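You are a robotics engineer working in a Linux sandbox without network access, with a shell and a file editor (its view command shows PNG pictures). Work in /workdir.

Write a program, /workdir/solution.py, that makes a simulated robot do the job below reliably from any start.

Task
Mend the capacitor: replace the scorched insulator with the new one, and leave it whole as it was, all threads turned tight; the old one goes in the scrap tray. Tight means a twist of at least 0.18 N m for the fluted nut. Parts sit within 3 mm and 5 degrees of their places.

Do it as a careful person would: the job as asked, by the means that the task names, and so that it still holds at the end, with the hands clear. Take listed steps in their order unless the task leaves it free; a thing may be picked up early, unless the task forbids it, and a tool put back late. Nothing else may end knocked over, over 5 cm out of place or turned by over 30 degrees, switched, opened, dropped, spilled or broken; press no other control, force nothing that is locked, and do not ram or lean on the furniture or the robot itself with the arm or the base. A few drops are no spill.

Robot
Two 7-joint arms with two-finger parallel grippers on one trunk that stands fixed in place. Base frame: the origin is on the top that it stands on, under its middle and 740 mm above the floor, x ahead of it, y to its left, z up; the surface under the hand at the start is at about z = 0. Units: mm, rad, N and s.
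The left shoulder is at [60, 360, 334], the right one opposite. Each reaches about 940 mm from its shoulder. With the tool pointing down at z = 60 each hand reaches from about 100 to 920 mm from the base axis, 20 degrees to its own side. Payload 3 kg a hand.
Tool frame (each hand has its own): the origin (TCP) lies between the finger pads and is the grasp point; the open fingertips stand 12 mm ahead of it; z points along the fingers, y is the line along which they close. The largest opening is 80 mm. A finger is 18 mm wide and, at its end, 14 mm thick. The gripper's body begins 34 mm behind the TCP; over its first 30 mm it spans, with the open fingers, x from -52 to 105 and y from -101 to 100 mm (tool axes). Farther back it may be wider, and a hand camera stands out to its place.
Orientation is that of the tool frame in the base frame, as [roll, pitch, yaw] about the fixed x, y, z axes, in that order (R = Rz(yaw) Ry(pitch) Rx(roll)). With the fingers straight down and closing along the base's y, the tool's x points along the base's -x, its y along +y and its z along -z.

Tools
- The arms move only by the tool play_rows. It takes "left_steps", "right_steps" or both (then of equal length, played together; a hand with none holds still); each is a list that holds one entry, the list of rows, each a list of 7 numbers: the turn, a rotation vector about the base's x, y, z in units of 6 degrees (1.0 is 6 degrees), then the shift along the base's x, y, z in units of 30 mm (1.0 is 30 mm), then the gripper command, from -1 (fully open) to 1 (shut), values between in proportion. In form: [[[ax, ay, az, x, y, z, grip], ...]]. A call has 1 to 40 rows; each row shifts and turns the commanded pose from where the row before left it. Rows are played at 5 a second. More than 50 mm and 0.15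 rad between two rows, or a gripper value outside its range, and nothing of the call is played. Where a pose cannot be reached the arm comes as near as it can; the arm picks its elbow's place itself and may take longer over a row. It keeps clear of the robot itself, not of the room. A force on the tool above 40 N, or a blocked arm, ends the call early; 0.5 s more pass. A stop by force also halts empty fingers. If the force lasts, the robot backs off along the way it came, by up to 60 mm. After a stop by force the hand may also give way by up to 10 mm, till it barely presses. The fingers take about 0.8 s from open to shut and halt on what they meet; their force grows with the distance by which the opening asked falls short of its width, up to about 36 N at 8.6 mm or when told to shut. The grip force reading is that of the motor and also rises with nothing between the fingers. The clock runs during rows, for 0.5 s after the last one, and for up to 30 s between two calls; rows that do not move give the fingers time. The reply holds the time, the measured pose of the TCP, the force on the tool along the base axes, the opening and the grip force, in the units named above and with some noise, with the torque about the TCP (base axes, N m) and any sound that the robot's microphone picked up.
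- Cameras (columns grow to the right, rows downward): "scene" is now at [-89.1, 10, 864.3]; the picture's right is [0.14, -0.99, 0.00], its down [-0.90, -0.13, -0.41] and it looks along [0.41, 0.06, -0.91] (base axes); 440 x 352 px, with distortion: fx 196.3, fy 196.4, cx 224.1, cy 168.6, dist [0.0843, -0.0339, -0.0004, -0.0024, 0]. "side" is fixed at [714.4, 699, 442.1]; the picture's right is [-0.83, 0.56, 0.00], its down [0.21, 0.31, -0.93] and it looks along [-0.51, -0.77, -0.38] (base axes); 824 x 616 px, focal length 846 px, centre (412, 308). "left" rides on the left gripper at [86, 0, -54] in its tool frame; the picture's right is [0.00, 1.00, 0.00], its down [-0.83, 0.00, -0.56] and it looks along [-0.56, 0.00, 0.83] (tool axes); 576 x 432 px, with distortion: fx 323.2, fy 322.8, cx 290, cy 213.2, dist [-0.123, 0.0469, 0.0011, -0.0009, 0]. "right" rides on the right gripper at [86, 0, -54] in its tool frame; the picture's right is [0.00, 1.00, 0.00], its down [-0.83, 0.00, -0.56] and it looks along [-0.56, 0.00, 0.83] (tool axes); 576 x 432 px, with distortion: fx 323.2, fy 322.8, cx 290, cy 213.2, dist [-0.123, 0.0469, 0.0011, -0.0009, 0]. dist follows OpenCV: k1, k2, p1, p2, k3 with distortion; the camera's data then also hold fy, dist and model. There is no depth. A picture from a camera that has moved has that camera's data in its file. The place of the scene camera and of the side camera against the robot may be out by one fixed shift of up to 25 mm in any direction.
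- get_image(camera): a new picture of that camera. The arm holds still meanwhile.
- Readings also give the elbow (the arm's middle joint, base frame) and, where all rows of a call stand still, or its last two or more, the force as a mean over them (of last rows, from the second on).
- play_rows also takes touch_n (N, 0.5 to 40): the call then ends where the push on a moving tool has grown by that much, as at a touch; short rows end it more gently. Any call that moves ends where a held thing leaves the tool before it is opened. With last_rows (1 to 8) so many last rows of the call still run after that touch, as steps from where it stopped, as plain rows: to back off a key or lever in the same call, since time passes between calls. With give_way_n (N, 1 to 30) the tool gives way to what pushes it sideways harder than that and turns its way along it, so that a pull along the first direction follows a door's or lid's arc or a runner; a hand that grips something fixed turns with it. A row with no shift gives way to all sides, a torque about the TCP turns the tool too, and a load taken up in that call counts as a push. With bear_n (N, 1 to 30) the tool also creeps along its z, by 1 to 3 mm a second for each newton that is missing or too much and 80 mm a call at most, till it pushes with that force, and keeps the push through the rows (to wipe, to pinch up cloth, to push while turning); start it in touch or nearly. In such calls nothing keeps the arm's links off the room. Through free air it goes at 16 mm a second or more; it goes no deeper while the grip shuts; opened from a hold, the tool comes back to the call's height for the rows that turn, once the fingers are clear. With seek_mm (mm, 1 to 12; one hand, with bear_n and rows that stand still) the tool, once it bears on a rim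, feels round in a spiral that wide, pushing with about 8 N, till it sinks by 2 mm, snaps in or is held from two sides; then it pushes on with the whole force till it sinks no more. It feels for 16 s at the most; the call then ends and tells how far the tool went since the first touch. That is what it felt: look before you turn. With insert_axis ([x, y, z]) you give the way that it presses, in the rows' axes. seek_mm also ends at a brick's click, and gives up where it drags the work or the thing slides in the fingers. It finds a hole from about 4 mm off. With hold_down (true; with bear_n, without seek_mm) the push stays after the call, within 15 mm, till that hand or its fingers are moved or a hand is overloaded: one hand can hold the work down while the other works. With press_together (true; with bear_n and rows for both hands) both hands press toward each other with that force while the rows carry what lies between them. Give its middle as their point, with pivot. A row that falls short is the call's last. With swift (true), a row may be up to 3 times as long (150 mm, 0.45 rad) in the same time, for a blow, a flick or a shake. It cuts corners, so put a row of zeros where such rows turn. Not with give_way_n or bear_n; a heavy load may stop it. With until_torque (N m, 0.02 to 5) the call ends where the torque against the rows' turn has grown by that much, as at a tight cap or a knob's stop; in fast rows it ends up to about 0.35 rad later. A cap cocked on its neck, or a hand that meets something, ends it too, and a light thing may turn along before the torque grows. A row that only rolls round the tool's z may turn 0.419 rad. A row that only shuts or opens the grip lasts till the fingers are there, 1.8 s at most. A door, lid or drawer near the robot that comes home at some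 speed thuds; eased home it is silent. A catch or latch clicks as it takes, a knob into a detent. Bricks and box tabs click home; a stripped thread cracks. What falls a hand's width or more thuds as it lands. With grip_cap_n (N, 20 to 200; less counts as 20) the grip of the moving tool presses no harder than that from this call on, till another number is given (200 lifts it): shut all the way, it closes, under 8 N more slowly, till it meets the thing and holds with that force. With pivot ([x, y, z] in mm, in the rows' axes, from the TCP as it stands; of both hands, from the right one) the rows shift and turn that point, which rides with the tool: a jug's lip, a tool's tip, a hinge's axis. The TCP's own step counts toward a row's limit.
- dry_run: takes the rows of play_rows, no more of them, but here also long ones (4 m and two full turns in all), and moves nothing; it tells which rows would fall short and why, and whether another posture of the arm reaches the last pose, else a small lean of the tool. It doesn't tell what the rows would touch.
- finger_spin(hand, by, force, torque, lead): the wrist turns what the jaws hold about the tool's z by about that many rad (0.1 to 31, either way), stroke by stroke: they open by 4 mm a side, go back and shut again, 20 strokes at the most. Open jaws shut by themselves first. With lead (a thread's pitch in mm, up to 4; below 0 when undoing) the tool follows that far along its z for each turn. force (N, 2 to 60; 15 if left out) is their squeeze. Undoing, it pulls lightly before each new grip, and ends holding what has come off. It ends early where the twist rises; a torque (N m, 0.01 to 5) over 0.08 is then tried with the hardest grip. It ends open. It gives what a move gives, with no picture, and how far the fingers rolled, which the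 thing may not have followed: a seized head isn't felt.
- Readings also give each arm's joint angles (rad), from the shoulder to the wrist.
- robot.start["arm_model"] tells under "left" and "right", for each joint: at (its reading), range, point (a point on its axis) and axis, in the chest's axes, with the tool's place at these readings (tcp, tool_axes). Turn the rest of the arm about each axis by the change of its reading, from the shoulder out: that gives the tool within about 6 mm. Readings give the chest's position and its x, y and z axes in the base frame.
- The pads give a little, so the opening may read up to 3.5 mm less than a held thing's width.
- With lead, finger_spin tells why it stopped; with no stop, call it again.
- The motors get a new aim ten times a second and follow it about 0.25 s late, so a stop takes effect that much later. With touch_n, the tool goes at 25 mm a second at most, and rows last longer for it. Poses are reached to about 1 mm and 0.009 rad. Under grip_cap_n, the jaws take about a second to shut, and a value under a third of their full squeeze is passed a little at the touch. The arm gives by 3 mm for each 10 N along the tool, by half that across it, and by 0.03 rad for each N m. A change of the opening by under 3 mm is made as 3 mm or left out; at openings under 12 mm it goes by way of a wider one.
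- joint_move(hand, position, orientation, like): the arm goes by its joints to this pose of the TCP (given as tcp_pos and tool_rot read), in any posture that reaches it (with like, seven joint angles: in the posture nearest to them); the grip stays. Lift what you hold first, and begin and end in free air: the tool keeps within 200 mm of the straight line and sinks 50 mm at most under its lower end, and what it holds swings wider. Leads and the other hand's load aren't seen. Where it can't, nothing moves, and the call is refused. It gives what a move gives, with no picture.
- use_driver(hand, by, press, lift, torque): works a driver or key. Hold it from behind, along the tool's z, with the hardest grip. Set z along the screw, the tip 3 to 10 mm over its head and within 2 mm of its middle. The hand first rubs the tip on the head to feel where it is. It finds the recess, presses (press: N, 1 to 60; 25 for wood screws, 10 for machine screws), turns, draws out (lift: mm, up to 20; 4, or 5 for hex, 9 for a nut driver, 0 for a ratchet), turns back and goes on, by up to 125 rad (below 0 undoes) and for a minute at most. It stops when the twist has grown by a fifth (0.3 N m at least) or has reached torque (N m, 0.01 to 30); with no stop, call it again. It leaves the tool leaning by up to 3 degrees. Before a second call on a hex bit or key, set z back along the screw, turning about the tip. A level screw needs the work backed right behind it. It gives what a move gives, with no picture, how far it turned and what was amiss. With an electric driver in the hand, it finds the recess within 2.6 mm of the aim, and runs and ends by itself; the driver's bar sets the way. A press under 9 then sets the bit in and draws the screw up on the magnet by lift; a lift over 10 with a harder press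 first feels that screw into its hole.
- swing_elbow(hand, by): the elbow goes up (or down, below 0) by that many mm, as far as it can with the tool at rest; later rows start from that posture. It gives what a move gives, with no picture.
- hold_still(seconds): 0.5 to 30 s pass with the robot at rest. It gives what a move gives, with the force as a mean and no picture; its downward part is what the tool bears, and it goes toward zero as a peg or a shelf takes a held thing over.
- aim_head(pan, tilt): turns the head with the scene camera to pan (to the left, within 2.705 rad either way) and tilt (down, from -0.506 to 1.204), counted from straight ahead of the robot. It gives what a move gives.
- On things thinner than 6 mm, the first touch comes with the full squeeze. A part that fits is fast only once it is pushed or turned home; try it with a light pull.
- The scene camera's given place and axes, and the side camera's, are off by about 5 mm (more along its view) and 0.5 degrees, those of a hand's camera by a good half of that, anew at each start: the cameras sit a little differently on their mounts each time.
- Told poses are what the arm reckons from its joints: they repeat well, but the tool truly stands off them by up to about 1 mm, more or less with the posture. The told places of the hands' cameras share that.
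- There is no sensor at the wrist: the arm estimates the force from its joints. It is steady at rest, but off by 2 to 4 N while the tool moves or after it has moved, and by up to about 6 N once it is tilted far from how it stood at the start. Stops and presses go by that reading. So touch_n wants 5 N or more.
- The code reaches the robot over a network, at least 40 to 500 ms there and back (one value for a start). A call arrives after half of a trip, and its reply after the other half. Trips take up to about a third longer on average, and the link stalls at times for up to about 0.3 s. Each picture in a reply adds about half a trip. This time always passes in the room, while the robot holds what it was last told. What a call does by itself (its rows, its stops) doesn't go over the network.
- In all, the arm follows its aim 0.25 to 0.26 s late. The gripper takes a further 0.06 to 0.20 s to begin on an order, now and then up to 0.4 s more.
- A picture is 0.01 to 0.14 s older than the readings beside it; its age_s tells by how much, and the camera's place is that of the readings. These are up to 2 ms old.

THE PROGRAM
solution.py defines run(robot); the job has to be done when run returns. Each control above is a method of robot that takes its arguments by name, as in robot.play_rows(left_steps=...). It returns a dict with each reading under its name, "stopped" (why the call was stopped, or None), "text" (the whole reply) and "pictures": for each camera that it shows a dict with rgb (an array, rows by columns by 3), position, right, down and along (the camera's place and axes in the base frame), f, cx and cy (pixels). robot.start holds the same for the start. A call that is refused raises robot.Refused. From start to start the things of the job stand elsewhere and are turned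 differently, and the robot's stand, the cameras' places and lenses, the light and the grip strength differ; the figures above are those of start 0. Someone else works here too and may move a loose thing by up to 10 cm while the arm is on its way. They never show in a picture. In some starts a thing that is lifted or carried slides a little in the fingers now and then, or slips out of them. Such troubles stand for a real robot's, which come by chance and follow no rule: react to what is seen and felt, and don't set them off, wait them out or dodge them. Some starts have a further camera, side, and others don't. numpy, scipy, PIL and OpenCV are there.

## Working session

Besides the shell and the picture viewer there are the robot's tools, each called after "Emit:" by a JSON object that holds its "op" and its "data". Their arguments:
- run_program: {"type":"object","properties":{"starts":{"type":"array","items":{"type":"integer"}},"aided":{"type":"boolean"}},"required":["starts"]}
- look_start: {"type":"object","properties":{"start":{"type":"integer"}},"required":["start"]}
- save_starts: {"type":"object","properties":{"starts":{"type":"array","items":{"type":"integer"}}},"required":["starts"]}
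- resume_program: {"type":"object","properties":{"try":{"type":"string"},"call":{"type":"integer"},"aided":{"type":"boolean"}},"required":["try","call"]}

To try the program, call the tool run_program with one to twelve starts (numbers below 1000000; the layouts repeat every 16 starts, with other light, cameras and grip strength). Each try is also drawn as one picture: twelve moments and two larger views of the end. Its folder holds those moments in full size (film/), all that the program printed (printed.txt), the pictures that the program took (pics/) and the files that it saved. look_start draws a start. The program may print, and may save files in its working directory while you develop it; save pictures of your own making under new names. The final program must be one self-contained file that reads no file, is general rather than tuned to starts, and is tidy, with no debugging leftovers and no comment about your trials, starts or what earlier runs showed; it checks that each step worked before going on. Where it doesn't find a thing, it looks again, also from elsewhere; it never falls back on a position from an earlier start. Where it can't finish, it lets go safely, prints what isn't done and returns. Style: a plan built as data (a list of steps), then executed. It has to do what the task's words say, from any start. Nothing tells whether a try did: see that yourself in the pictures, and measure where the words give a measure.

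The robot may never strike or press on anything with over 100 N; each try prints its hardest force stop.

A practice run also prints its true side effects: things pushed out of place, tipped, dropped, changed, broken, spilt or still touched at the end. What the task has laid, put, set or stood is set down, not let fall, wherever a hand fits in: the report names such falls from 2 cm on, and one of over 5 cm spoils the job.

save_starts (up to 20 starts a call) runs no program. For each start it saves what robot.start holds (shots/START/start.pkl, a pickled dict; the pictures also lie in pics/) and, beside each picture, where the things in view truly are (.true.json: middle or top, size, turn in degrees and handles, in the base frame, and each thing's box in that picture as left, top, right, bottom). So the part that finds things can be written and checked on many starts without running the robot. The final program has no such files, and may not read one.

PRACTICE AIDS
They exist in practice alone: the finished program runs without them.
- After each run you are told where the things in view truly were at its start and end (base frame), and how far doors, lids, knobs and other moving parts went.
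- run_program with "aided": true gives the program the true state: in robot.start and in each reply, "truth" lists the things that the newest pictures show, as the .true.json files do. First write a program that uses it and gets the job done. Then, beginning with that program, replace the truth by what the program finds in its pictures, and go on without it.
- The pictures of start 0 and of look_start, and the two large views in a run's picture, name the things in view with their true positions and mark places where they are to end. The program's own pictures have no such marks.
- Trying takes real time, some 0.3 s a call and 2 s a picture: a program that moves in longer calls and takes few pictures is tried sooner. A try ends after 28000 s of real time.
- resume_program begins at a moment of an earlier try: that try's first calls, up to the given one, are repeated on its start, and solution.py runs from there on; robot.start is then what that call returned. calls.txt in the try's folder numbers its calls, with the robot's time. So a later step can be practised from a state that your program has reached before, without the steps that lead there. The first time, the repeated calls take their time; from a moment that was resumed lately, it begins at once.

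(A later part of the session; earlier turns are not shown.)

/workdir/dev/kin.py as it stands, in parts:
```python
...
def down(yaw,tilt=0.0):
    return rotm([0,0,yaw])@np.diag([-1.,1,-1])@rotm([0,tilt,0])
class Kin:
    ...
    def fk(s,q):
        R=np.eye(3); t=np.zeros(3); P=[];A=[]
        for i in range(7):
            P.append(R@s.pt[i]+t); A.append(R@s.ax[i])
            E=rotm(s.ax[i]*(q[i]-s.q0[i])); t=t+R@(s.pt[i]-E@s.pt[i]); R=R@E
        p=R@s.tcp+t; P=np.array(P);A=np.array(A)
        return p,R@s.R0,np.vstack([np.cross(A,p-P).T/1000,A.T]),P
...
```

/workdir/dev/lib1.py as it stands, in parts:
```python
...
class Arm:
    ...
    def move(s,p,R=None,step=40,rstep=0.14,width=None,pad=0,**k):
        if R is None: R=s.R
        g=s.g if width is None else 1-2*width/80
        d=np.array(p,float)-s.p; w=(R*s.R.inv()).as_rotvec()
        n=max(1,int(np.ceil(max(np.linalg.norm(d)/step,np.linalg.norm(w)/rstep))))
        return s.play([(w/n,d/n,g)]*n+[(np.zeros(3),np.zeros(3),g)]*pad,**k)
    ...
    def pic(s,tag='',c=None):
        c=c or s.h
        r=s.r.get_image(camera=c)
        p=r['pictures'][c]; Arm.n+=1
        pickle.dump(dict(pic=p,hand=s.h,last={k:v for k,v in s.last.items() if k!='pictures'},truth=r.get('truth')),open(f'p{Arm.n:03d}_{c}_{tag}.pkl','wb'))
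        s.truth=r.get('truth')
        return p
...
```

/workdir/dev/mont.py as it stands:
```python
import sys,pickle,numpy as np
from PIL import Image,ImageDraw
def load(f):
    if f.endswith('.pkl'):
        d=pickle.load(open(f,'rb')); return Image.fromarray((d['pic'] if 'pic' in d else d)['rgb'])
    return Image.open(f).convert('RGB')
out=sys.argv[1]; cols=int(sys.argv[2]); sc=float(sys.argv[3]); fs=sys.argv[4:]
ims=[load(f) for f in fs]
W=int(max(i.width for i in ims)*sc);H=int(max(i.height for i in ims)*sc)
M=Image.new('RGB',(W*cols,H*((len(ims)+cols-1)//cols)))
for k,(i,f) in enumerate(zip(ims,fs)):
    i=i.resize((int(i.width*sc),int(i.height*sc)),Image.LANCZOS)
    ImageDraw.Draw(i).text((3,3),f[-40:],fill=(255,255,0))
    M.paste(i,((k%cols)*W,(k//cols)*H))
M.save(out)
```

Emit:
{"op": "run_program", "data": {"starts": [10,8,6,15,11,2], "aided": true}}

```text
start 10: the program ran to its end; ended at 29 s after 21 calls; force stops 0; side effects: none; picture: runs/010_start10/film.png
truly, at the start (base frame, mm): capacitor chassis middle [225.0, 221.0, 46.0], turned -90.0 degrees; new insulator middle [125.0, -9.0, 25.0], turned -82.0 degrees; terminal plate middle [225.0, 221.0, 72.0], turned -90.0 degrees; clamp bridge middle [225.0, 221.0, 64.0], turned -90.0 degrees; fluted nut middle [225.0, 271.0, 76.0], turned -90.0 degrees; fluted nut middle [224.0, 171.0, 76.0], turned -90.0 degrees; scorched insulator middle [225.0, 221.0, 50.0], turned -90.0 degrees; scrap top [386.0, 3.0, 4.0], turned -95.0 degrees; leaflet middle [569.0, 211.0, 133.0], turned -92.0 degrees; scrap tray middle [386.0, 3.0, 18.0], turned -95.0 degrees; spares carton middle [650.0, 750.0, 85.0], turned -93.0 degrees; plate rest middle [240.0, 500.0, 11.0], turned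 -90.0 degrees
truly, at the end (base frame, mm): capacitor chassis middle [225.0, 221.0, 46.0], turned -90.0 degrees; stand-off middle [225.0, 271.0, 28.0], turned -90.0 degrees; stand-off middle [224.0, 171.0, 28.0], turned -90.0 degrees; new insulator middle [125.0, -9.0, 25.0], turned -82.0 degrees; terminal plate middle [225.0, 221.0, 72.0], turned -90.0 degrees; clamp bridge middle [225.0, 221.0, 64.0], turned -90.0 degrees; fluted nut middle [225.0, 271.0, 76.0], turned -90.0 degrees; fluted nut middle [224.0, 171.0, 76.0], turned -90.0 degrees; scorched insulator middle [225.0, 221.0, 50.0], turned -90.0 degrees; scrap top [386.0, 3.0, 4.0], turned -95.0 degrees; scrap tray middle [386.0, 3.0, 18.0], turned -95.0 degrees; leaflet middle [569.0, 211.0, 133.0], turned -92.0 degrees; insulator rest middle [125.0, -9.0, 11.0], turned -82.0 degrees
F [0.7, -0.1, -1.0] T [-0.13, 0.07, -0.09] w 80.0 0.0 q7 0.106 []
s1       t9 [330.0, -170.1, 400.4] e [-0.  -0.1  0.4] [ 0 -2  4] F [2.9, -0.1, 0.3] T [0.06, 0.3, -0.08] w 80.0 0.0 q7 -0.93 []
s2       t12 [349.9, 0.4, 400.6] e [-0.1  0.4  0.6] [2 3 1] F [1.2, -0.1, -0.3] T [-0.02, -0.06, -0.16] w 80.0 0.1 q7 0.768 []
s3       t17 [329.6, 160.3, 400.2] e [-0.4  0.3  0.2] [ 2 -3  2] F [1.7, -0.6, -0.1] T [-0.01, 0.04, 0.06] w 80.0 0.1 q7 1.607 []
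{'capacitor chassis': ([225.0, 221.0, 46.0], [220.0, 110.0, 92.0], -90.0), 'new insulator': ([125.0, -9.0, 25.0], [176.0, 54.0, 5.0], -82.0), 'leaflet': ([569.0, 211.0, 133.0], [420.0, 193.0, 265.0], -92.0), 'spares carton': ([650.0, 750.0, 85.0], [300.0, 220.0, 170.0], -93.0)}
insR 1.71 | right hand would fall short: row 7, 8 (row 7: the arm would meet the robot's body; short by 9.0 mm and 0.0 rad; no clear posture reaches the last pose from here; it does with the tool turned by [-0.035, 0.262, 0.0] rad about the base axes)
insR -1.43 | right hand would fall short: row 3, 4, 5, 6, 7, 8 (row 3: the arm would meet the robot's body; short by 12.0 mm and 0.0 rad; no clear posture reaches the last pose from here; it does with the tool turned by [-0.035, 0.262, 0.0] rad about the base axes)
['stopped', 'text', 'right hand would fall short', 'truth', 'pictures']
insL -1.43 | left hand would fall short: row 3, 4, 5, 6, 7, 8 (row 3: the arm would meet the other arm; short by 324.0 mm and 0.0 rad; no clear posture reaches the last pose from here; it does with the tool turned by [-0.035, 0.262, 0.0] rad about the base axes)
nut [225. 271.] -1 | right hand would fall short: row 5, 6, 7, 8, 9, 10, 11, 12, 13, 14, 15 (row 5: the arm would meet the robot's body; short by 0.0 mm and 0.175 rad; no clear posture reaches the last pose from here; it does with the tool turned by [0.122, 0.227, 0.0] rad about the base axes)
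nut [225. 271.] 1 | right hand would fall short: row 10, 11, 12, 13, 14, 15 (row 10: the arm would meet the robot's body; short by 0.0 mm and 0.07 rad; no clear posture reaches the last pose from here; it does with the tool turned by [0.0, 0.262, 0.0] rad about the base axes)
nut [225. 171.] -1 | every row is in reach
nut [225. 171.] 1 | every row is in reach
m1       t26 [300.2, -60.3, 250.1] e [ 0.2 -0.3  0.1] [-2  0  2] F [1.7, -0.2, 0.1] T [0.22, 0.13, 0.04] w 80.0 0.1 q7 -2.391 []
m2       t29 [330.0, 119.4, 250.3] e [-0.  -0.6  0.3] [-1 -4  4] F [1.5, 0.1, -0.9] T [-0.02, -0.04, 0.02] w 80.0 0.2 q7 -1.204 []

start 8: the program ran to its end; ended at 38 s after 21 calls; force stops 0; side effects: none; picture: runs/010_start8/film.png
truly, at the start (base frame, mm): capacitor chassis middle [283.0, 87.0, 46.0], turned -67.0 degrees; stand-off middle [264.0, 133.0, 28.0], turned -67.0 degrees; stand-off middle [302.0, 41.0, 28.0], turned -67.0 degrees; new insulator middle [110.0, -142.0, 25.0], turned -111.0 degrees; terminal plate middle [283.0, 87.0, 72.0], turned -67.0 degrees; clamp bridge middle [283.0, 87.0, 64.0], turned -67.0 degrees; fluted nut middle [264.0, 133.0, 76.0], turned -67.0 degrees; fluted nut middle [302.0, 41.0, 76.0], turned -67.0 degrees; scorched insulator middle [283.0, 87.0, 50.0], turned -67.0 degrees; scrap top [397.0, -231.0, 4.0], turned -109.0 degrees; leaflet middle [531.0, 149.0, 133.0], turned -91.0 degrees; scrap tray middle [397.0, -231.0, 18.0], turned -109.0 degrees; plate rest middle [240.0, 300.0, 11.0], turned -90.0 degrees; spares carton middle [650.0, 550.0, 85.0], turned -93.0 degrees
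truly, at the end (base frame, mm): capacitor chassis middle [283.0, 87.0, 46.0], turned -67.0 degrees; stand-off middle [264.0, 133.0, 28.0], turned -67.0 degrees; stand-off middle [302.0, 41.0, 28.0], turned -67.0 degrees; new insulator middle [110.0, -142.0, 25.0], turned -111.0 degrees; terminal plate middle [283.0, 87.0, 72.0], turned -67.0 degrees; clamp bridge middle [283.0, 87.0, 64.0], turned -67.0 degrees; fluted nut middle [264.0, 133.0, 76.0], turned -67.0 degrees; fluted nut middle [302.0, 41.0, 76.0], turned -67.0 degrees; scorched insulator middle [283.0, 87.0, 50.0], turned -67.0 degrees; scrap top [397.0, -231.0, 4.0], turned -109.0 degrees; leaflet middle [531.0, 149.0, 133.0], turned -91.0 degrees; plate rest middle [240.0, 300.0, 11.0], turned -90.0 degrees; insulator rest middle [110.0, -142.0, 11.0], turned -111.0 degrees; scrap tray middle [397.0, -231.0, 18.0], turned -109.0 degrees
park     t7 [259.2, 679.9, 420.1] e [-0.8 -0.1  0.1] [0 0 4] F [0.0, 0.0, 0.1] T [-0.13, -0.02, 0.0] w 79.9 0.0 q7 0.234 []
s1       t10 [329.4, -170.2, 400.8] e [-0.6 -0.2  0.8] [ 0 -2  0] F [4.0, -0.3, 1.5] T [0.08, 0.31, 0.14] w 79.9 0.1 q7 -1.035 []
s2       t15 [350.2, 0.5, 400.6] e [0.2 0.5 0.6] [2 0 3] F [1.1, 0.2, 1.7] T [0.23, 0.02, 0.04] w 79.9 0.1 q7 0.691 []
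s3       t20 [329.9, 160.0, 400.0] e [-0.1  0.  -0. ] [-4  4 -1] F [2.2, -0.9, 2.0] T [0.25, 0.03, 0.07] w 79.9 0.1 q7 1.602 []
{'capacitor chassis': ([283.0, 87.0, 46.0], [220.0, 110.0, 92.0], -67.0), 'new insulator': ([110.0, -142.0, 25.0], [176.0, 54.0, 5.0], -111.0), 'leaflet': ([531.0, 149.0, 133.0], [420.0, 193.0, 265.0], -91.0), 'spares carton': ([650.0, 550.0, 85.0], [300.0, 220.0, 170.0], -93.0)}
insR 1.20 | right hand would fall short: row 3, 4, 5, 6, 7, 8 (row 3: joint 2, 4 at its end (1 is at the shoulder); short by 24.0 mm and 0.0 rad; another posture of the arm reaches the last pose)
insR -1.94 | right hand would fall short: row 3, 4, 5, 6, 7, 8 (row 3: joint 2, 7 at its end (1 is at the shoulder); short by 107.0 mm and 0.017 rad; another posture of the arm reaches the last pose)
['stopped', 'text', 'right hand would fall short', 'truth', 'pictures']
insL -1.94 | left hand would fall short: row 3, 4, 5, 6, 7, 8 (row 3: the arm would meet the other arm; short by 407.0 mm and 0.0 rad; another posture of the arm reaches the last pose)
nut [263. 133.] -1 | every row is in reach
nut [263. 133.] 1 | every row is in reach
nut [303.  41.] -1 | every row is in reach
nut [303.  41.] 1 | every row is in reach
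m1       t34 [299.7, -60.4, 251.0] e [-0.3 -0.4  1. ] [2 0 0] F [1.2, 1.8, 1.5] T [-0.04, -0.05, 0.07] w 79.9 0.0 q7 -2.405 []
m2       t37 [330.5, 119.8, 250.3] e [ 0.5 -0.2  0.3] [ 1 -1  0] F [0.6, -0.2, 2.8] T [0.06, -0.12, 0.18] w 79.9 0.0 q7 -1.192 []

start 6: the program ran to its end; ended at 28 s after 21 calls; force stops 0; side effects: none; picture: runs/010_start6/film.png
truly, at the start (base frame, mm): capacitor chassis middle [223.0, 245.0, 46.0], turned -70.0 degrees; stand-off middle [206.0, 291.0, 28.0], turned -70.0 degrees; stand-off middle [241.0, 198.0, 28.0], turned -70.0 degrees; new insulator middle [251.0, -47.0, 25.0], turned -92.0 degrees; terminal plate middle [223.0, 245.0, 72.0], turned -70.0 degrees; clamp bridge middle [223.0, 245.0, 64.0], turned -70.0 degrees; fluted nut middle [206.0, 291.0, 76.0], turned -70.0 degrees; fluted nut middle [241.0, 198.0, 76.0], turned -70.0 degrees; scorched insulator middle [223.0, 245.0, 50.0], turned -70.0 degrees; scrap top [433.0, -38.0, 4.0], turned -70.0 degrees; scrap tray middle [433.0, -38.0, 18.0], turned -70.0 degrees; leaflet middle [510.0, 359.0, 133.0], turned -95.0 degrees; plate rest middle [240.0, 500.0, 11.0], turned -90.0 degrees; insulator rest middle [251.0, -47.0, 11.0], turned -92.0 degrees; spares carton middle [650.0, 750.0, 85.0], turned -93.0 degrees
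truly, at the end (base frame, mm): capacitor chassis middle [223.0, 245.0, 46.0], turned -70.0 degrees; stand-off middle [206.0, 291.0, 28.0], turned -70.0 degrees; stand-off middle [241.0, 198.0, 28.0], turned -70.0 degrees; new insulator middle [251.0, -47.0, 25.0], turned -92.0 degrees; terminal plate middle [223.0, 245.0, 72.0], turned -70.0 degrees; clamp bridge middle [223.0, 245.0, 64.0], turned -70.0 degrees; fluted nut middle [206.0, 291.0, 76.0], turned -70.0 degrees; fluted nut middle [241.0, 198.0, 76.0], turned -70.0 degrees; scorched insulator middle [223.0, 245.0, 50.0], turned -70.0 degrees; scrap top [433.0, -38.0, 4.0], turned -70.0 degrees; insulator rest middle [251.0, -47.0, 11.0], turned -92.0 degrees; scrap tray middle [433.0, -38.0, 18.0], turned -70.0 degrees; leaflet middle [510.0, 359.0, 133.0], turned -95.0 degrees
park     t5 [260.3, 680.7, 420.7] e [0.3 0.7 0.7] [-4 -2 -1] F [-0.2, -1.2, 0.4] T [0.24, -0.04, -0.01] w 80.0 0.0 q7 0.0 []
s1       t9 [330.3, -169.4, 400.7] e [0.3 0.6 0.7] [ 4 -2  0] F [-1.2, 0.0, 0.5] T [-0.08, -0.25, -0.03] w 80.0 0.1 q7 -0.86 []
s2       t12 [350.1, 0.8, 400.5] e [0.1 0.8 0.5] [-2  5 -1] F [-0.8, -1.9, 2.1] T [0.25, -0.19, 0.09] w 80.0 0.1 q7 0.81 []
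s3       t17 [330.5, 160.8, 400.3] e [0.5 0.8 0.3] [-3  0  0] F [-0.4, -1.5, 2.8] T [0.08, -0.06, 0.04] w 80.0 0.1 q7 1.613 []
{'capacitor chassis': ([223.0, 245.0, 46.0], [220.0, 110.0, 92.0], -70.0), 'new insulator': ([251.0, -47.0, 25.0], [176.0, 54.0, 5.0], -92.0), 'leaflet': ([510.0, 359.0, 133.0], [420.0, 193.0, 265.0], -95.0), 'spares carton': ([650.0, 750.0, 85.0], [300.0, 220.0, 170.0], -93.0)}
insR 1.54 | every row is in reach
insR -1.61 | every row is in reach
['stopped', 'text', 'every row is in reach', 'truth', 'pictures']
insL -1.61 | left hand would fall short: row 3, 4, 5, 6, 7, 8 (row 3: the arm would meet the other arm; short by 265.0 mm and 0.0 rad; no clear posture reaches the last pose from here; it does with the tool turned by [-0.017, -0.262, 0.0] rad about the base axes)
nut [206. 292.] -1 | right hand would fall short: row 1, 2, 3, 4, 5, 6, 7, 8, 9, 10, 11, 12, 13, 14, 15 (row 1: the arm would meet the other arm; short by 48.0 mm and 0.175 rad; no clear posture reaches the last pose from here; it does with the tool turned by [0.122, 0.227, 0.0] rad about the base axes)
nut [206. 292.] 1 | right hand would fall short: row 1, 2, 3, 4, 5, 6, 7, 8, 9, 10, 11, 12, 13, 14, 15 (row 1: the arm would meet the other arm; short by 48.0 mm and 0.175 rad; no clear posture reaches the last pose from here; it does with the tool turned by [-0.017, 0.524, 0.0] rad about the base axes)
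nut [240. 198.] -1 | every row is in reach
nut [240. 198.] 1 | every row is in reach
m1       t26 [300.1, -59.8, 250.7] e [0.1 0.2 0.7] [-6 -2  0] F [-0.7, -0.8, 1.8] T [0.19, -0.17, 0.1] w 80.0 0.1 q7 -2.384 []
m2       t28 [330.3, 120.7, 250.7] e [0.3 0.7 0.7] [-1 -2  4] F [-0.7, -1.3, 2.4] T [0.2, -0.14, -0.05] w 80.0 0.0 q7 -1.21 []

start 15: the program ran to its end; ended at 31 s after 21 calls; force stops 0; side effects: none; picture: runs/010_start15/film.png
truly, at the start (base frame, mm): capacitor chassis middle [121.0, 203.0, 46.0], turned -158.0 degrees; stand-off middle [167.0, 222.0, 28.0], turned -158.0 degrees; stand-off middle [75.0, 184.0, 28.0], turned -158.0 degrees; new insulator middle [174.0, -77.0, 25.0], turned -79.0 degrees; terminal plate middle [121.0, 203.0, 72.0], turned -158.0 degrees; clamp bridge middle [121.0, 203.0, 64.0], turned -158.0 degrees; fluted nut middle [167.0, 222.0, 76.0], turned -158.0 degrees; fluted nut middle [75.0, 184.0, 76.0], turned -158.0 degrees; scorched insulator middle [121.0, 203.0, 50.0], turned -158.0 degrees; scrap top [325.0, -104.0, 4.0], turned -103.0 degrees; leaflet middle [511.0, 267.0, 133.0], turned -87.0 degrees; spares carton middle [600.0, 700.0, 85.0], turned -93.0 degrees; plate rest middle [190.0, 450.0, 11.0], turned -90.0 degrees; scrap tray middle [325.0, -104.0, 18.0], turned -103.0 degrees
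truly, at the end (base frame, mm): capacitor chassis middle [121.0, 203.0, 46.0], turned -158.0 degrees; stand-off middle [167.0, 222.0, 28.0], turned -158.0 degrees; stand-off middle [75.0, 184.0, 28.0], turned -158.0 degrees; new insulator middle [174.0, -77.0, 25.0], turned -79.0 degrees; terminal plate middle [121.0, 203.0, 72.0], turned -158.0 degrees; clamp bridge middle [121.0, 203.0, 64.0], turned -158.0 degrees; fluted nut middle [167.0, 222.0, 76.0], turned -158.0 degrees; fluted nut middle [75.0, 184.0, 76.0], turned -158.0 degrees; scorched insulator middle [121.0, 203.0, 50.0], turned -158.0 degrees; scrap top [325.0, -104.0, 4.0], turned -103.0 degrees; leaflet middle [511.0, 267.0, 133.0], turned -87.0 degrees; scrap tray middle [325.0, -104.0, 18.0], turned -103.0 degrees; insulator rest middle [174.0, -77.0, 11.0], turned -79.0 degrees; plate rest middle [190.0, 450.0, 11.0], turned -90.0 degrees
] T [-0.05, 0.09, -0.1] w 80.0 0.0 q7 0.12 []
s1       t9 [330.5, -170.7, 400.3] e [ 0.5 -0.7  0.3] [ 2  4 -1] F [0.4, 1.5, -0.1] T [-0.31, 0.09, 0.05] w 80.0 0.1 q7 -0.864 []
s2       t13 [350.5, 0.0, 399.8] e [ 0.5  0.  -0.2] [-2  4  4] F [-1.5, 0.8, -2.0] T [-0.18, -0.33, -0.08] w 80.0 0.1 q7 0.803 []
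s3       t18 [331.0, 159.4, 400.3] e [ 1.  -0.6  0.3] [-2  3  0] F [-0.6, 0.2, -1.3] T [-0.08, -0.17, 0.0] w 80.0 0.1 q7 1.607 []
{'capacitor chassis': ([121.0, 203.0, 46.0], [220.0, 110.0, 92.0], -158.0), 'new insulator': ([174.0, -77.0, 25.0], [176.0, 54.0, 5.0], -79.0), 'leaflet': ([511.0, 267.0, 133.0], [420.0, 193.0, 265.0], -87.0), 'spares carton': ([600.0, 700.0, 85.0], [300.0, 220.0, 170.0], -93.0)}
insR 1.76 | every row is in reach
insR -1.38 | every row is in reach
['stopped', 'text', 'every row is in reach', 'truth', 'pictures']
insL -1.38 | left hand would fall short: row 3, 4, 5, 6, 7, 8 (row 3: the arm would meet the other arm; short by 312.0 mm and 0.0 rad; another posture of the arm reaches the last pose)
nut [167. 222.] -1 | right hand would fall short: row 1, 2, 3, 4, 5, 6, 7, 8, 9, 10, 11, 12, 13, 14, 15 (row 1: the arm would meet the other arm; short by 23.0 mm and 0.105 rad; no clear posture reaches the last pose from here; it does with the tool turned by [0.105, 0.244, 0.0] rad about the base axes)
nut [167. 222.] 1 | right hand would fall short: row 1, 2, 3, 4, 5, 6, 7, 8, 9, 10, 11, 12, 13, 14, 15 (row 1: the arm would meet the other arm; short by 23.0 mm and 0.105 rad; no clear posture reaches the last pose from here; it does with the tool turned by [0.262, 0.017, 0.0] rad about the base axes)
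nut [ 75. 184.] -1 | right hand would fall short: row 1, 2, 3, 11, 12, 13, 14, 15 (row 1: the arm would meet the robot's body; short by 52.0 mm and 0.227 rad; no clear posture reaches the last pose from here; it does with the tool turned by [0.454, 0.262, 0.0] rad about the base axes)
nut [ 75. 184.] 1 | right hand would fall short: row 1, 2, 3, 4, 5, 6, 7, 8, 9, 10, 11, 12, 13, 14, 15 (row 1: the arm would meet the robot's body; short by 52.0 mm and 0.227 rad; no clear posture reaches the last pose from here; it does with the tool turned by [0.262, 0.052, 0.0] rad about the base axes)
m1       t28 [300.6, -60.8, 250.4] e [ 0.6 -0.8  0.4] [ 3 -3 -1] F [-0.3, 2.4, -0.8] T [-0.22, 0.03, 0.08] w 80.0 0.1 q7 -2.396 []
m2       t31 [330.3, 119.7, 250.2] e [ 0.3 -0.3  0.2] [ 0 -3  3] F [0.0, 2.6, -0.9] T [-0.43, -0.02, 0.05] w 80.0 0.0 q7 -1.21 []

start 11: the program ran to its end; ended at 31 s after 21 calls; force stops 0; side effects: none; picture: runs/010_start11/film.png
truly, at the start (base frame, mm): capacitor chassis middle [233.0, 265.0, 46.0], turned -109.0 degrees; stand-off middle [250.0, 312.0, 28.0], turned -109.0 degrees; stand-off middle [217.0, 218.0, 28.0], turned -109.0 degrees; new insulator middle [155.0, -14.0, 25.0], turned -87.0 degrees; terminal plate middle [233.0, 265.0, 72.0], turned -109.0 degrees; clamp bridge middle [233.0, 265.0, 64.0], turned -109.0 degrees; fluted nut middle [250.0, 312.0, 76.0], turned -109.0 degrees; fluted nut middle [217.0, 218.0, 76.0], turned -109.0 degrees; scorched insulator middle [233.0, 265.0, 50.0], turned -109.0 degrees; scrap top [299.0, -68.0, 4.0], turned -107.0 degrees; leaflet middle [577.0, 166.0, 133.0], turned -80.0 degrees; plate rest middle [240.0, 500.0, 11.0], turned -90.0 degrees
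truly, at the end (base frame, mm): capacitor chassis middle [233.0, 265.0, 46.0], turned -109.0 degrees; stand-off middle [250.0, 312.0, 28.0], turned -109.0 degrees; stand-off middle [217.0, 218.0, 28.0], turned -109.0 degrees; new insulator middle [155.0, -14.0, 25.0], turned -87.0 degrees; terminal plate middle [233.0, 265.0, 72.0], turned -109.0 degrees; clamp bridge middle [233.0, 265.0, 64.0], turned -109.0 degrees; fluted nut middle [250.0, 312.0, 76.0], turned -109.0 degrees; fluted nut middle [217.0, 218.0, 76.0], turned -109.0 degrees; scorched insulator middle [233.0, 265.0, 50.0], turned -109.0 degrees; scrap top [299.0, -68.0, 4.0], turned -107.0 degrees; leaflet middle [577.0, 166.0, 133.0], turned -80.0 degrees; scrap tray middle [299.0, -68.0, 18.0], turned -107.0 degrees; insulator rest middle [155.0, -14.0, 11.0], turned -87.0 degrees
park     t5 [259.8, 680.5, 420.2] e [-0.2  0.5  0.2] [2 3 2] F [-1.0, -1.1, 0.7] T [0.22, -0.26, 0.18] w 79.9 0.1 q7 0.072 []
s1       t8 [329.1, -171.0, 399.7] e [-0.9 -1.  -0.3] [ 4 -1  4] F [-1.3, 0.4, 2.5] T [-0.09, -0.11, -0.07] w 79.9 0.0 q7 -0.897 []
s2       t12 [349.5, 0.2, 399.8] e [-0.5  0.2 -0.2] [ 4 -4  2] F [-1.5, -2.5, 2.4] T [0.17, -0.21, -0.07] w 79.9 0.1 q7 0.787 []
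s3       t17 [329.7, 159.4, 400.2] e [-0.3 -0.6  0.2] [ 4  4 -1] F [-0.6, -1.3, 2.1] T [0.0, -0.14, -0.07] w 79.9 0.1 q7 1.627 []
{'capacitor chassis': ([233.0, 265.0, 46.0], [220.0, 110.0, 92.0], -109.0), 'new insulator': ([155.0, -14.0, 25.0], [176.0, 54.0, 5.0], -87.0), 'leaflet': ([577.0, 166.0, 133.0], [420.0, 193.0, 265.0], -80.0)}
insR 1.62 | every row is in reach
insR -1.52 | right hand would fall short: row 7 (row 7: the arm would meet the robot's body; short by 10.0 mm and 0.0 rad; another posture of the arm reaches the last pose)
['stopped', 'text', 'right hand would fall short', 'truth', 'pictures']
insL -1.52 | left hand would fall short: row 3, 4, 5, 6, 7, 8 (row 3: the arm would meet the other arm; short by 285.0 mm and 0.0 rad; another posture of the arm reaches the last pose)
nut [249. 312.] -1 | right hand would fall short: row 1, 2, 4, 5, 6, 7, 8, 9, 10, 11, 12, 13, 14, 15 (row 1: the arm would meet the other arm; short by 20.0 mm and 0.07 rad; no clear posture reaches the last pose from here; it does with the tool turned by [0.262, 0.454, 0.0] rad about the base axes)
nut [249. 312.] 1 | right hand would fall short: row 1, 2, 12, 13, 14, 15 (row 1: the arm would meet the other arm; short by 20.0 mm and 0.07 rad; no clear posture reaches the last pose from here; it does with the tool turned by [0.017, 0.262, 0.0] rad about the base axes)
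nut [217. 218.] -1 | every row is in reach
nut [217. 218.] 1 | every row is in reach
m1       t28 [299.7, -60.3, 250.2] e [-0.3 -0.3  0.2] [0 0 4] F [0.6, -0.4, 1.8] T [-0.07, 0.03, -0.03] w 79.9 0.0 q7 -2.372 []
m2       t30 [329.8, 119.6, 250.1] e [-0.2 -0.4  0.1] [-6  2  1] F [-0.3, -0.3, 1.8] T [-0.09, -0.05, 0.06] w 79.9 0.1 q7 -1.243 []

start 2: the program ran to its end; ended at 28 s after 21 calls; force stops 0; side effects: none; picture: runs/010_start2/film.png
truly, at the start (base frame, mm): capacitor chassis middle [275.0, 159.0, 46.0], turned -32.0 degrees; stand-off middle [232.0, 185.0, 28.0], turned -32.0 degrees; stand-off middle [317.0, 133.0, 28.0], turned -32.0 degrees; lower plate middle [275.0, 159.0, 45.0], turned -32.0 degrees; new insulator middle [133.0, -87.0, 25.0], turned -75.0 degrees; terminal plate middle [275.0, 159.0, 72.0], turned -32.0 degrees; clamp bridge middle [275.0, 159.0, 64.0], turned -32.0 degrees; fluted nut middle [232.0, 185.0, 76.0], turned -32.0 degrees; fluted nut middle [317.0, 133.0, 76.0], turned -32.0 degrees; scorched insulator middle [275.0, 159.0, 50.0], turned -32.0 degrees; scrap top [314.0, -101.0, 4.0], turned -113.0 degrees; leaflet middle [585.0, 149.0, 133.0], turned -103.0 degrees; plate rest middle [240.0, 400.0, 11.0], turned -90.0 degrees; spares carton middle [650.0, 650.0, 85.0], turned -93.0 degrees
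truly, at the end (base frame, mm): capacitor chassis middle [275.0, 159.0, 46.0], turned -32.0 degrees; stand-off middle [232.0, 185.0, 28.0], turned -32.0 degrees; stand-off middle [317.0, 133.0, 28.0], turned -32.0 degrees; lower plate middle [275.0, 159.0, 45.0], turned -32.0 degrees; new insulator middle [133.0, -87.0, 25.0], turned -75.0 degrees; terminal plate middle [275.0, 159.0, 72.0], turned -32.0 degrees; clamp bridge middle [275.0, 159.0, 64.0], turned -32.0 degrees; fluted nut middle [232.0, 185.0, 76.0], turned -32.0 degrees; fluted nut middle [317.0, 133.0, 76.0], turned -32.0 degrees; scorched insulator middle [275.0, 159.0, 50.0], turned -32.0 degrees; scrap top [314.0, -101.0, 4.0], turned -113.0 degrees; leaflet middle [585.0, 149.0, 133.0], turned -103.0 degrees; scrap tray middle [314.0, -101.0, 18.0], turned -113.0 degrees; insulator rest middle [133.0, -87.0, 11.0], turned -75.0 degrees; plate rest middle [240.0, 400.0, 11.0], turned -90.0 degrees
park     t5 [259.6, 679.6, 419.7] e [-0.4 -0.4 -0.3] [-3  0  4] F [0.6, -0.5, -0.2] T [0.02, -0.11, -0.17] w 80.0 0.0 q7 0.187 []
s1       t9 [330.4, -170.1, 400.1] e [ 0.4 -0.1  0.1] [-4  4  0] F [-0.8, -0.5, 1.1] T [0.2, -0.13, -0.06] w 80.0 0.1 q7 -1.007 []
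s2       t12 [350.9, 0.1, 400.5] e [0.9 0.1 0.5] [4 4 1] F [0.5, 1.2, -1.1] T [-0.18, 0.0, -0.07] w 80.0 0.1 q7 0.714 []
s3       t16 [330.7, 160.3, 400.2] e [0.7 0.3 0.2] [-3 -1  0] F [-0.2, 2.4, 1.1] T [-0.31, -0.17, -0.02] w 80.0 0.1 q7 1.632 []
{'capacitor chassis': ([275.0, 159.0, 46.0], [220.0, 110.0, 92.0], -32.0), 'new insulator': ([133.0, -87.0, 25.0], [176.0, 54.0, 5.0], -75.0), 'leaflet': ([585.0, 149.0, 133.0], [420.0, 193.0, 265.0], -103.0), 'spares carton': ([650.0, 650.0, 85.0], [300.0, 220.0, 170.0], -93.0)}
insR 1.83 | right hand would fall short: row 8 (row 8: the arm would meet the robot's body; short by 8.0 mm and 0.0 rad; another posture of the arm reaches the last pose)
insR -1.31 | right hand would fall short: row 8 (row 8: the arm would meet the robot's body; short by 8.0 mm and 0.0 rad; another posture of the arm reaches the last pose)
['stopped', 'text', 'right hand would fall short', 'truth', 'pictures']
insL -1.31 | left hand would fall short: row 3, 4, 5, 6, 7, 8 (row 3: the arm would meet the other arm; short by 347.0 mm and 0.0 rad; no clear posture reaches the last pose from here; it does with the tool turned by [-0.07, 0.244, 0.0] rad about the base axes)
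nut [233. 185.] -1 | every row is in reach
nut [233. 185.] 1 | every row is in reach
nut [317. 133.] -1 | every row is in reach
nut [317. 133.] 1 | every row is in reach
m1       t25 [300.7, -60.5, 250.2] e [ 0.7 -0.5  0.2] [ 2 -2  0] F [-0.9, -0.4, -0.5] T [0.06, -0.13, -0.03] w 80.0 0.0 q7 -2.363 []
m2       t28 [330.4, 120.3, 250.7] e [0.4 0.3 0.7] [-3 -1  2] F [1.8, 0.7, 1.3] T [-0.05, 0.13, -0.05] w 80.0 0.1 q7 -1.234 []
```

```bash
cd /workdir; python3 dev/mont.py pics/m10.png 5 0.62 runs/010_start{10,8,6,15,11,2}/p00*.pkl
```

```text
(no output)
```

View /workdir/pics/m10.png

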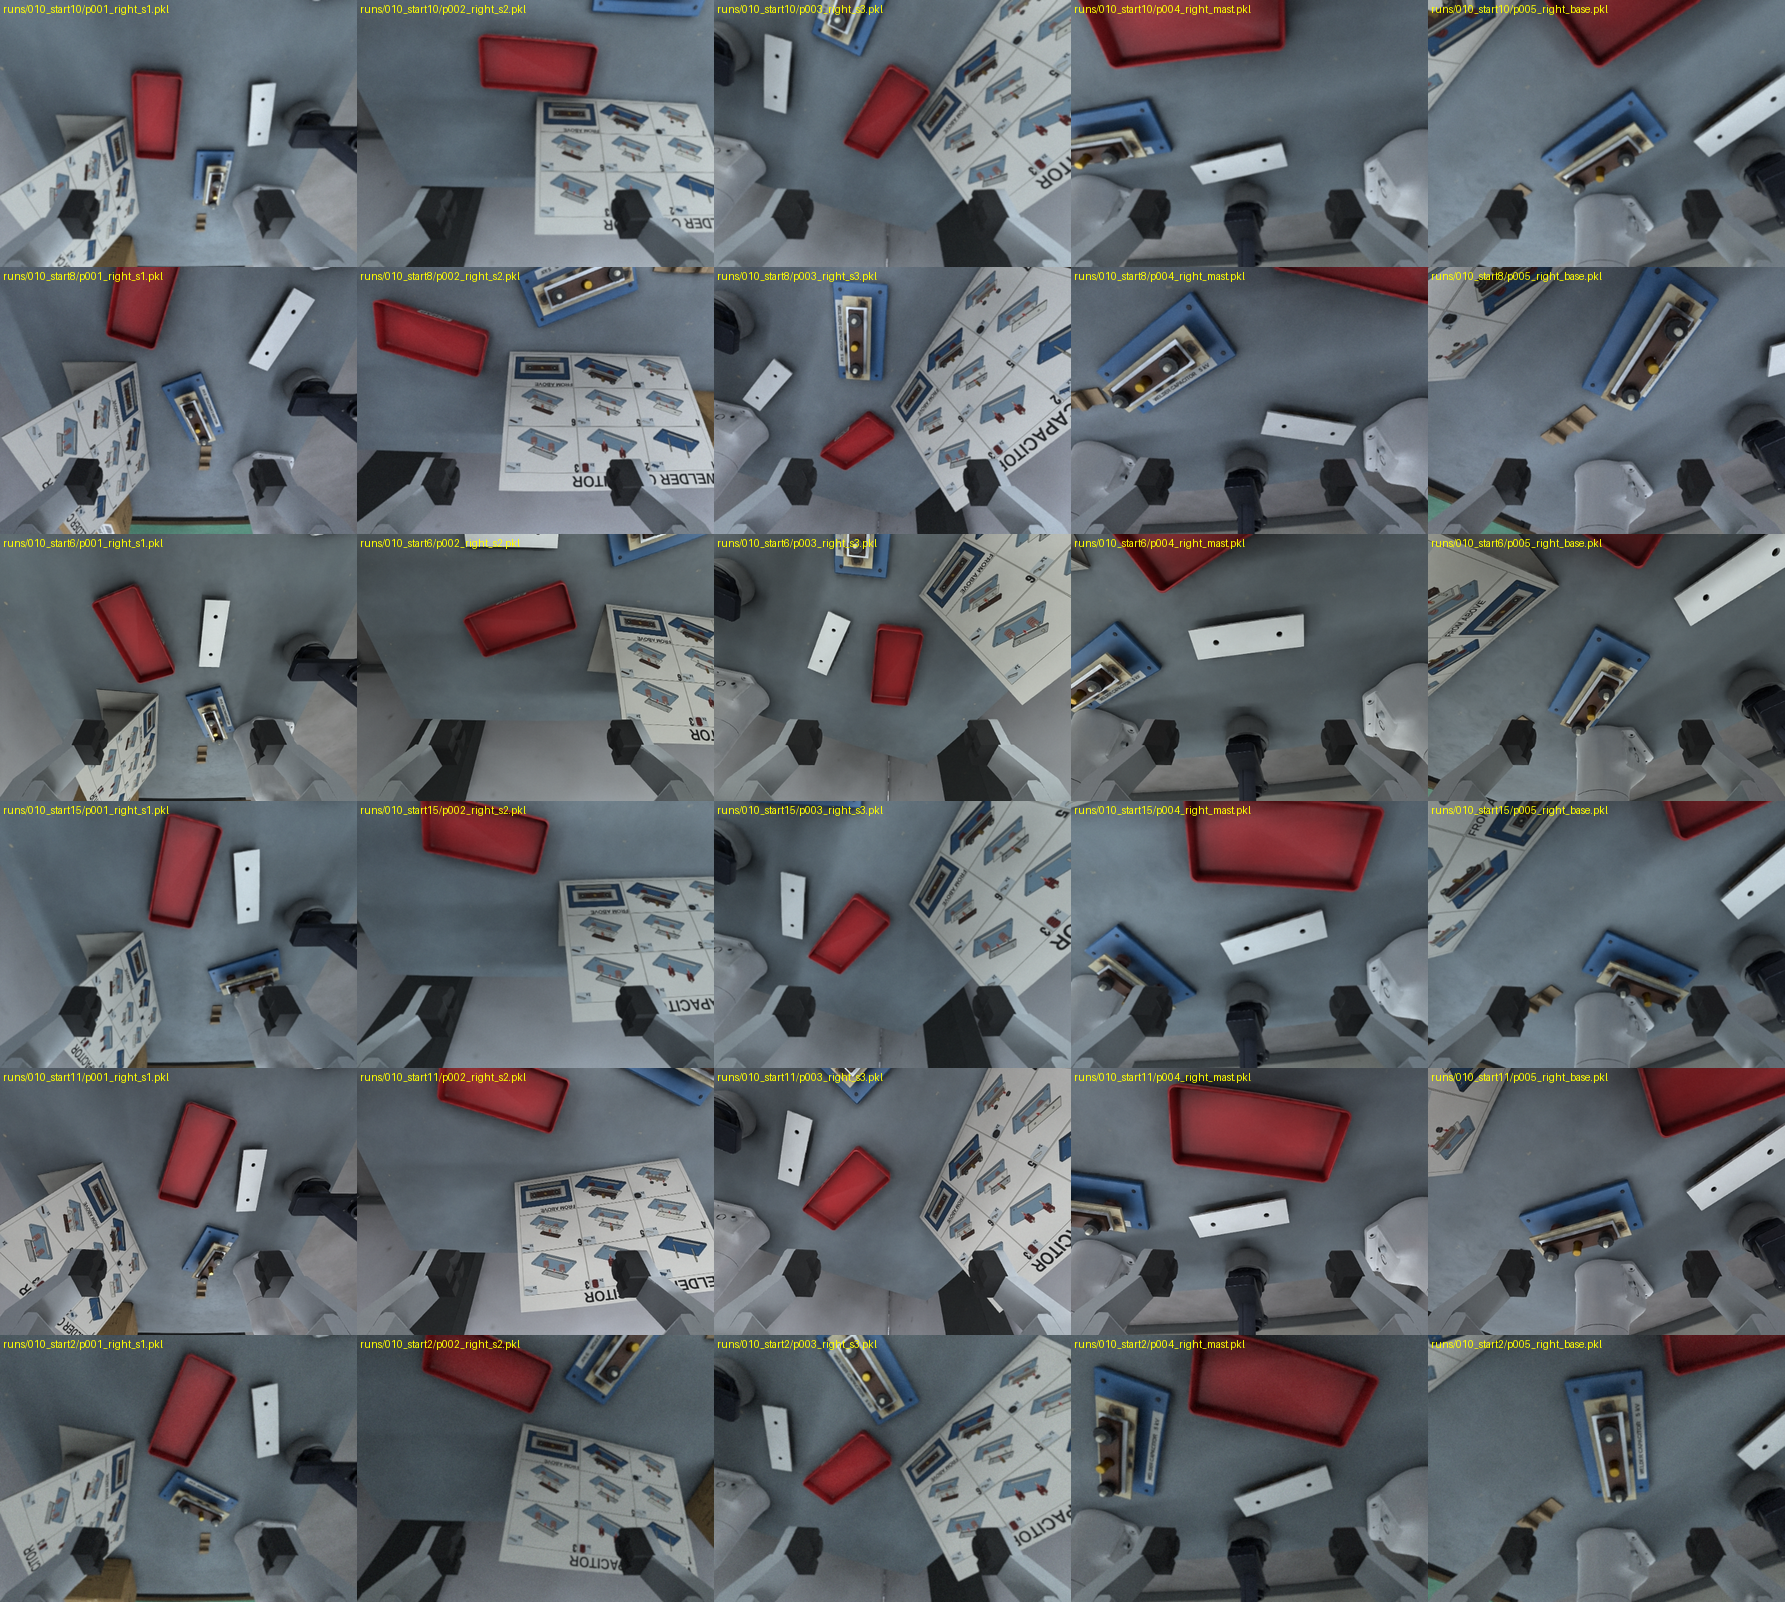

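```bash
cd /workdir; ls runs/010_start6/film; python3 dev/mont.py pics/m10b.png 3 0.75 $(for s in 6 15 10; do ls runs/010_start$s/film/* | tail -1; done) shots/0/pics/000_side.png shots/6/pics/000_scene.png shots/15/pics/000_scene.png
```

```text
00_0s.png
01_0s.png
02_5s.png
03_5s.png
04_12s.png
05_12s.png
06_21s.png
07_21s.png
08_28s.png
09_28s.png
10_28s.png
11_28s.png
```

View /workdir/pics/m10b.png

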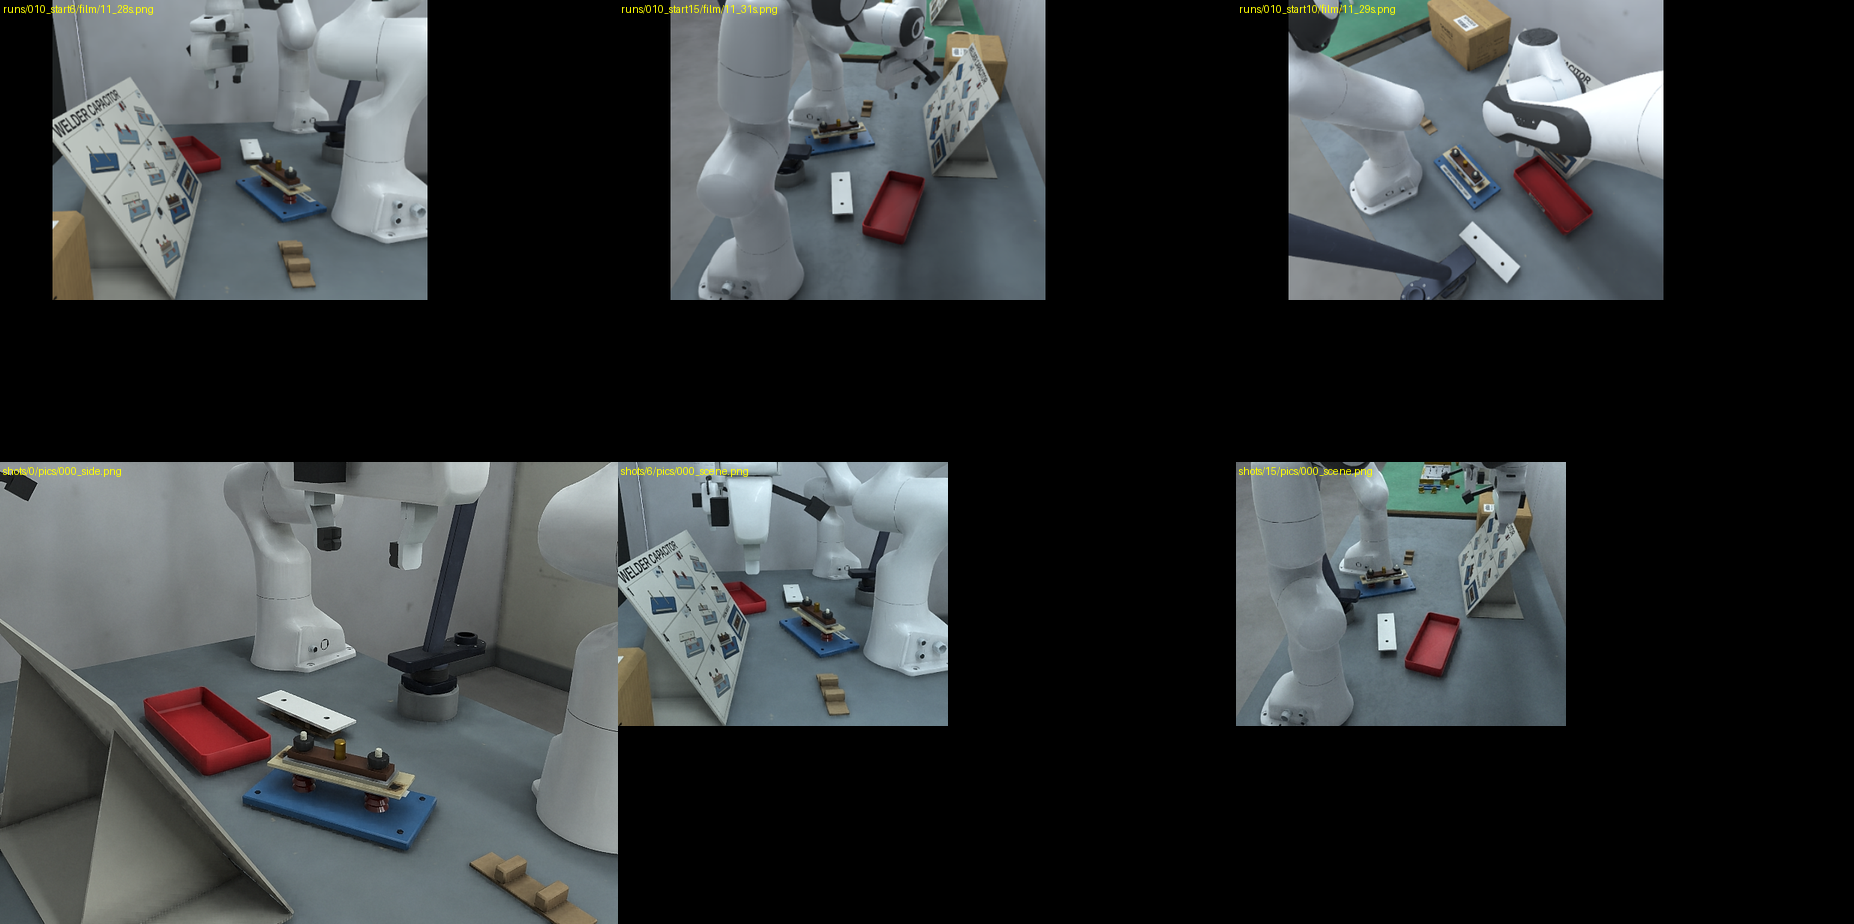

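```bash
cd /workdir; cat > dev/exp11.py <<'E'
import re
def run(robot):
    R=Arm(robot,'right'); L=Arm(robot,'left')
    for A in (R,L): A.move([*A.p[:2],max(A.p[2],380)],pad=1)
    kin={h:Kin(robot.start['arm_model'][h],np.array(robot.start['chest position'])) for h in('left','right')}
    L.move([260,680,420],down(1.0),pad=1)
    R.move([380,-50,380],down(0.9),pad=2)
    def rows(A,path):
        p,Rr=A.p,A.R; out=[]
        for q,Rq in path:
            out.append([*map(float,np.degrees((Rq*Rr.inv()).as_rotvec())/6),*map(float,(np.array(q)-p)/30),-0.0]); p,Rr=np.array(q),Rq
        return out
    def short(A,path):
        r=robot.dry_run(**{A.h+'_steps':[rows(A,path)]})
        m=re.search(r'row ([\d, ]+) \(',r['text'])
        return (set(int(k)-1 for k in m.group(1).split(',')) if m else set()),r
    out=[]
    for name in('A','B','C'):
      for phi in(-85,-52,-25):
        f=np.radians(phi)
        if name!='A':
            q=[f,-0.5,np.pi/2,2.0,0,1.0,0] if name=='B' else [min(f+np.pi,2.8),0.5,-np.pi/2,2.0,0,1.0,0]
            p,Rm,_,_=kin['left'].fk(np.array(q))
            try:
                r=robot.joint_move(hand='left',position=[float(v) for v in p],orientation=[float(v) for v in Rot.from_matrix(Rm).as_euler('xyz')],like=[float(v) for v in q])
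                print(name,np.round(p),r['left_joint angles'],r['stopped'])
            except robot.Refused as e: print('refused',e); continue
        for d in(145,160,175,190,210):
            n=np.array([60,360])+d*np.array([np.cos(f),np.sin(f)]); az=np.arctan2(n[1]+360,n[0]-60)
            line=''
            for z in(82,):
                y0=az-1.9
                path=[([380,-50,250],down(y0)),([*(n+[80,-80]),z],down(y0))]+[([*n,z],down(y0+0.15*k)) for k in range(37)]
                s,r=short(R,path)
                line+=''.join('x' if k+2 in s else '.' for k in range(37))+'  '
            print(name,phi,d,np.round(n),line,'y0 %.0f'%np.degrees(y0),r['text'][r['text'].find('(row'):][:60])
    print(r['right hand would fall short'] if 'right hand would fall short' in r else r)
    for c in('scene','side'):
        try: R.pic('x',c)
        except Exception as e: print(e)
E
cat dev/lib1.py > solution.py; sed -n '/^def rotm/,/^def rotv/p;/^class Kin/,$p' dev/kin.py >> solution.py; cat dev/exp11.py >> solution.py; python3 -c "import solution"
```

```text
(no output)
```

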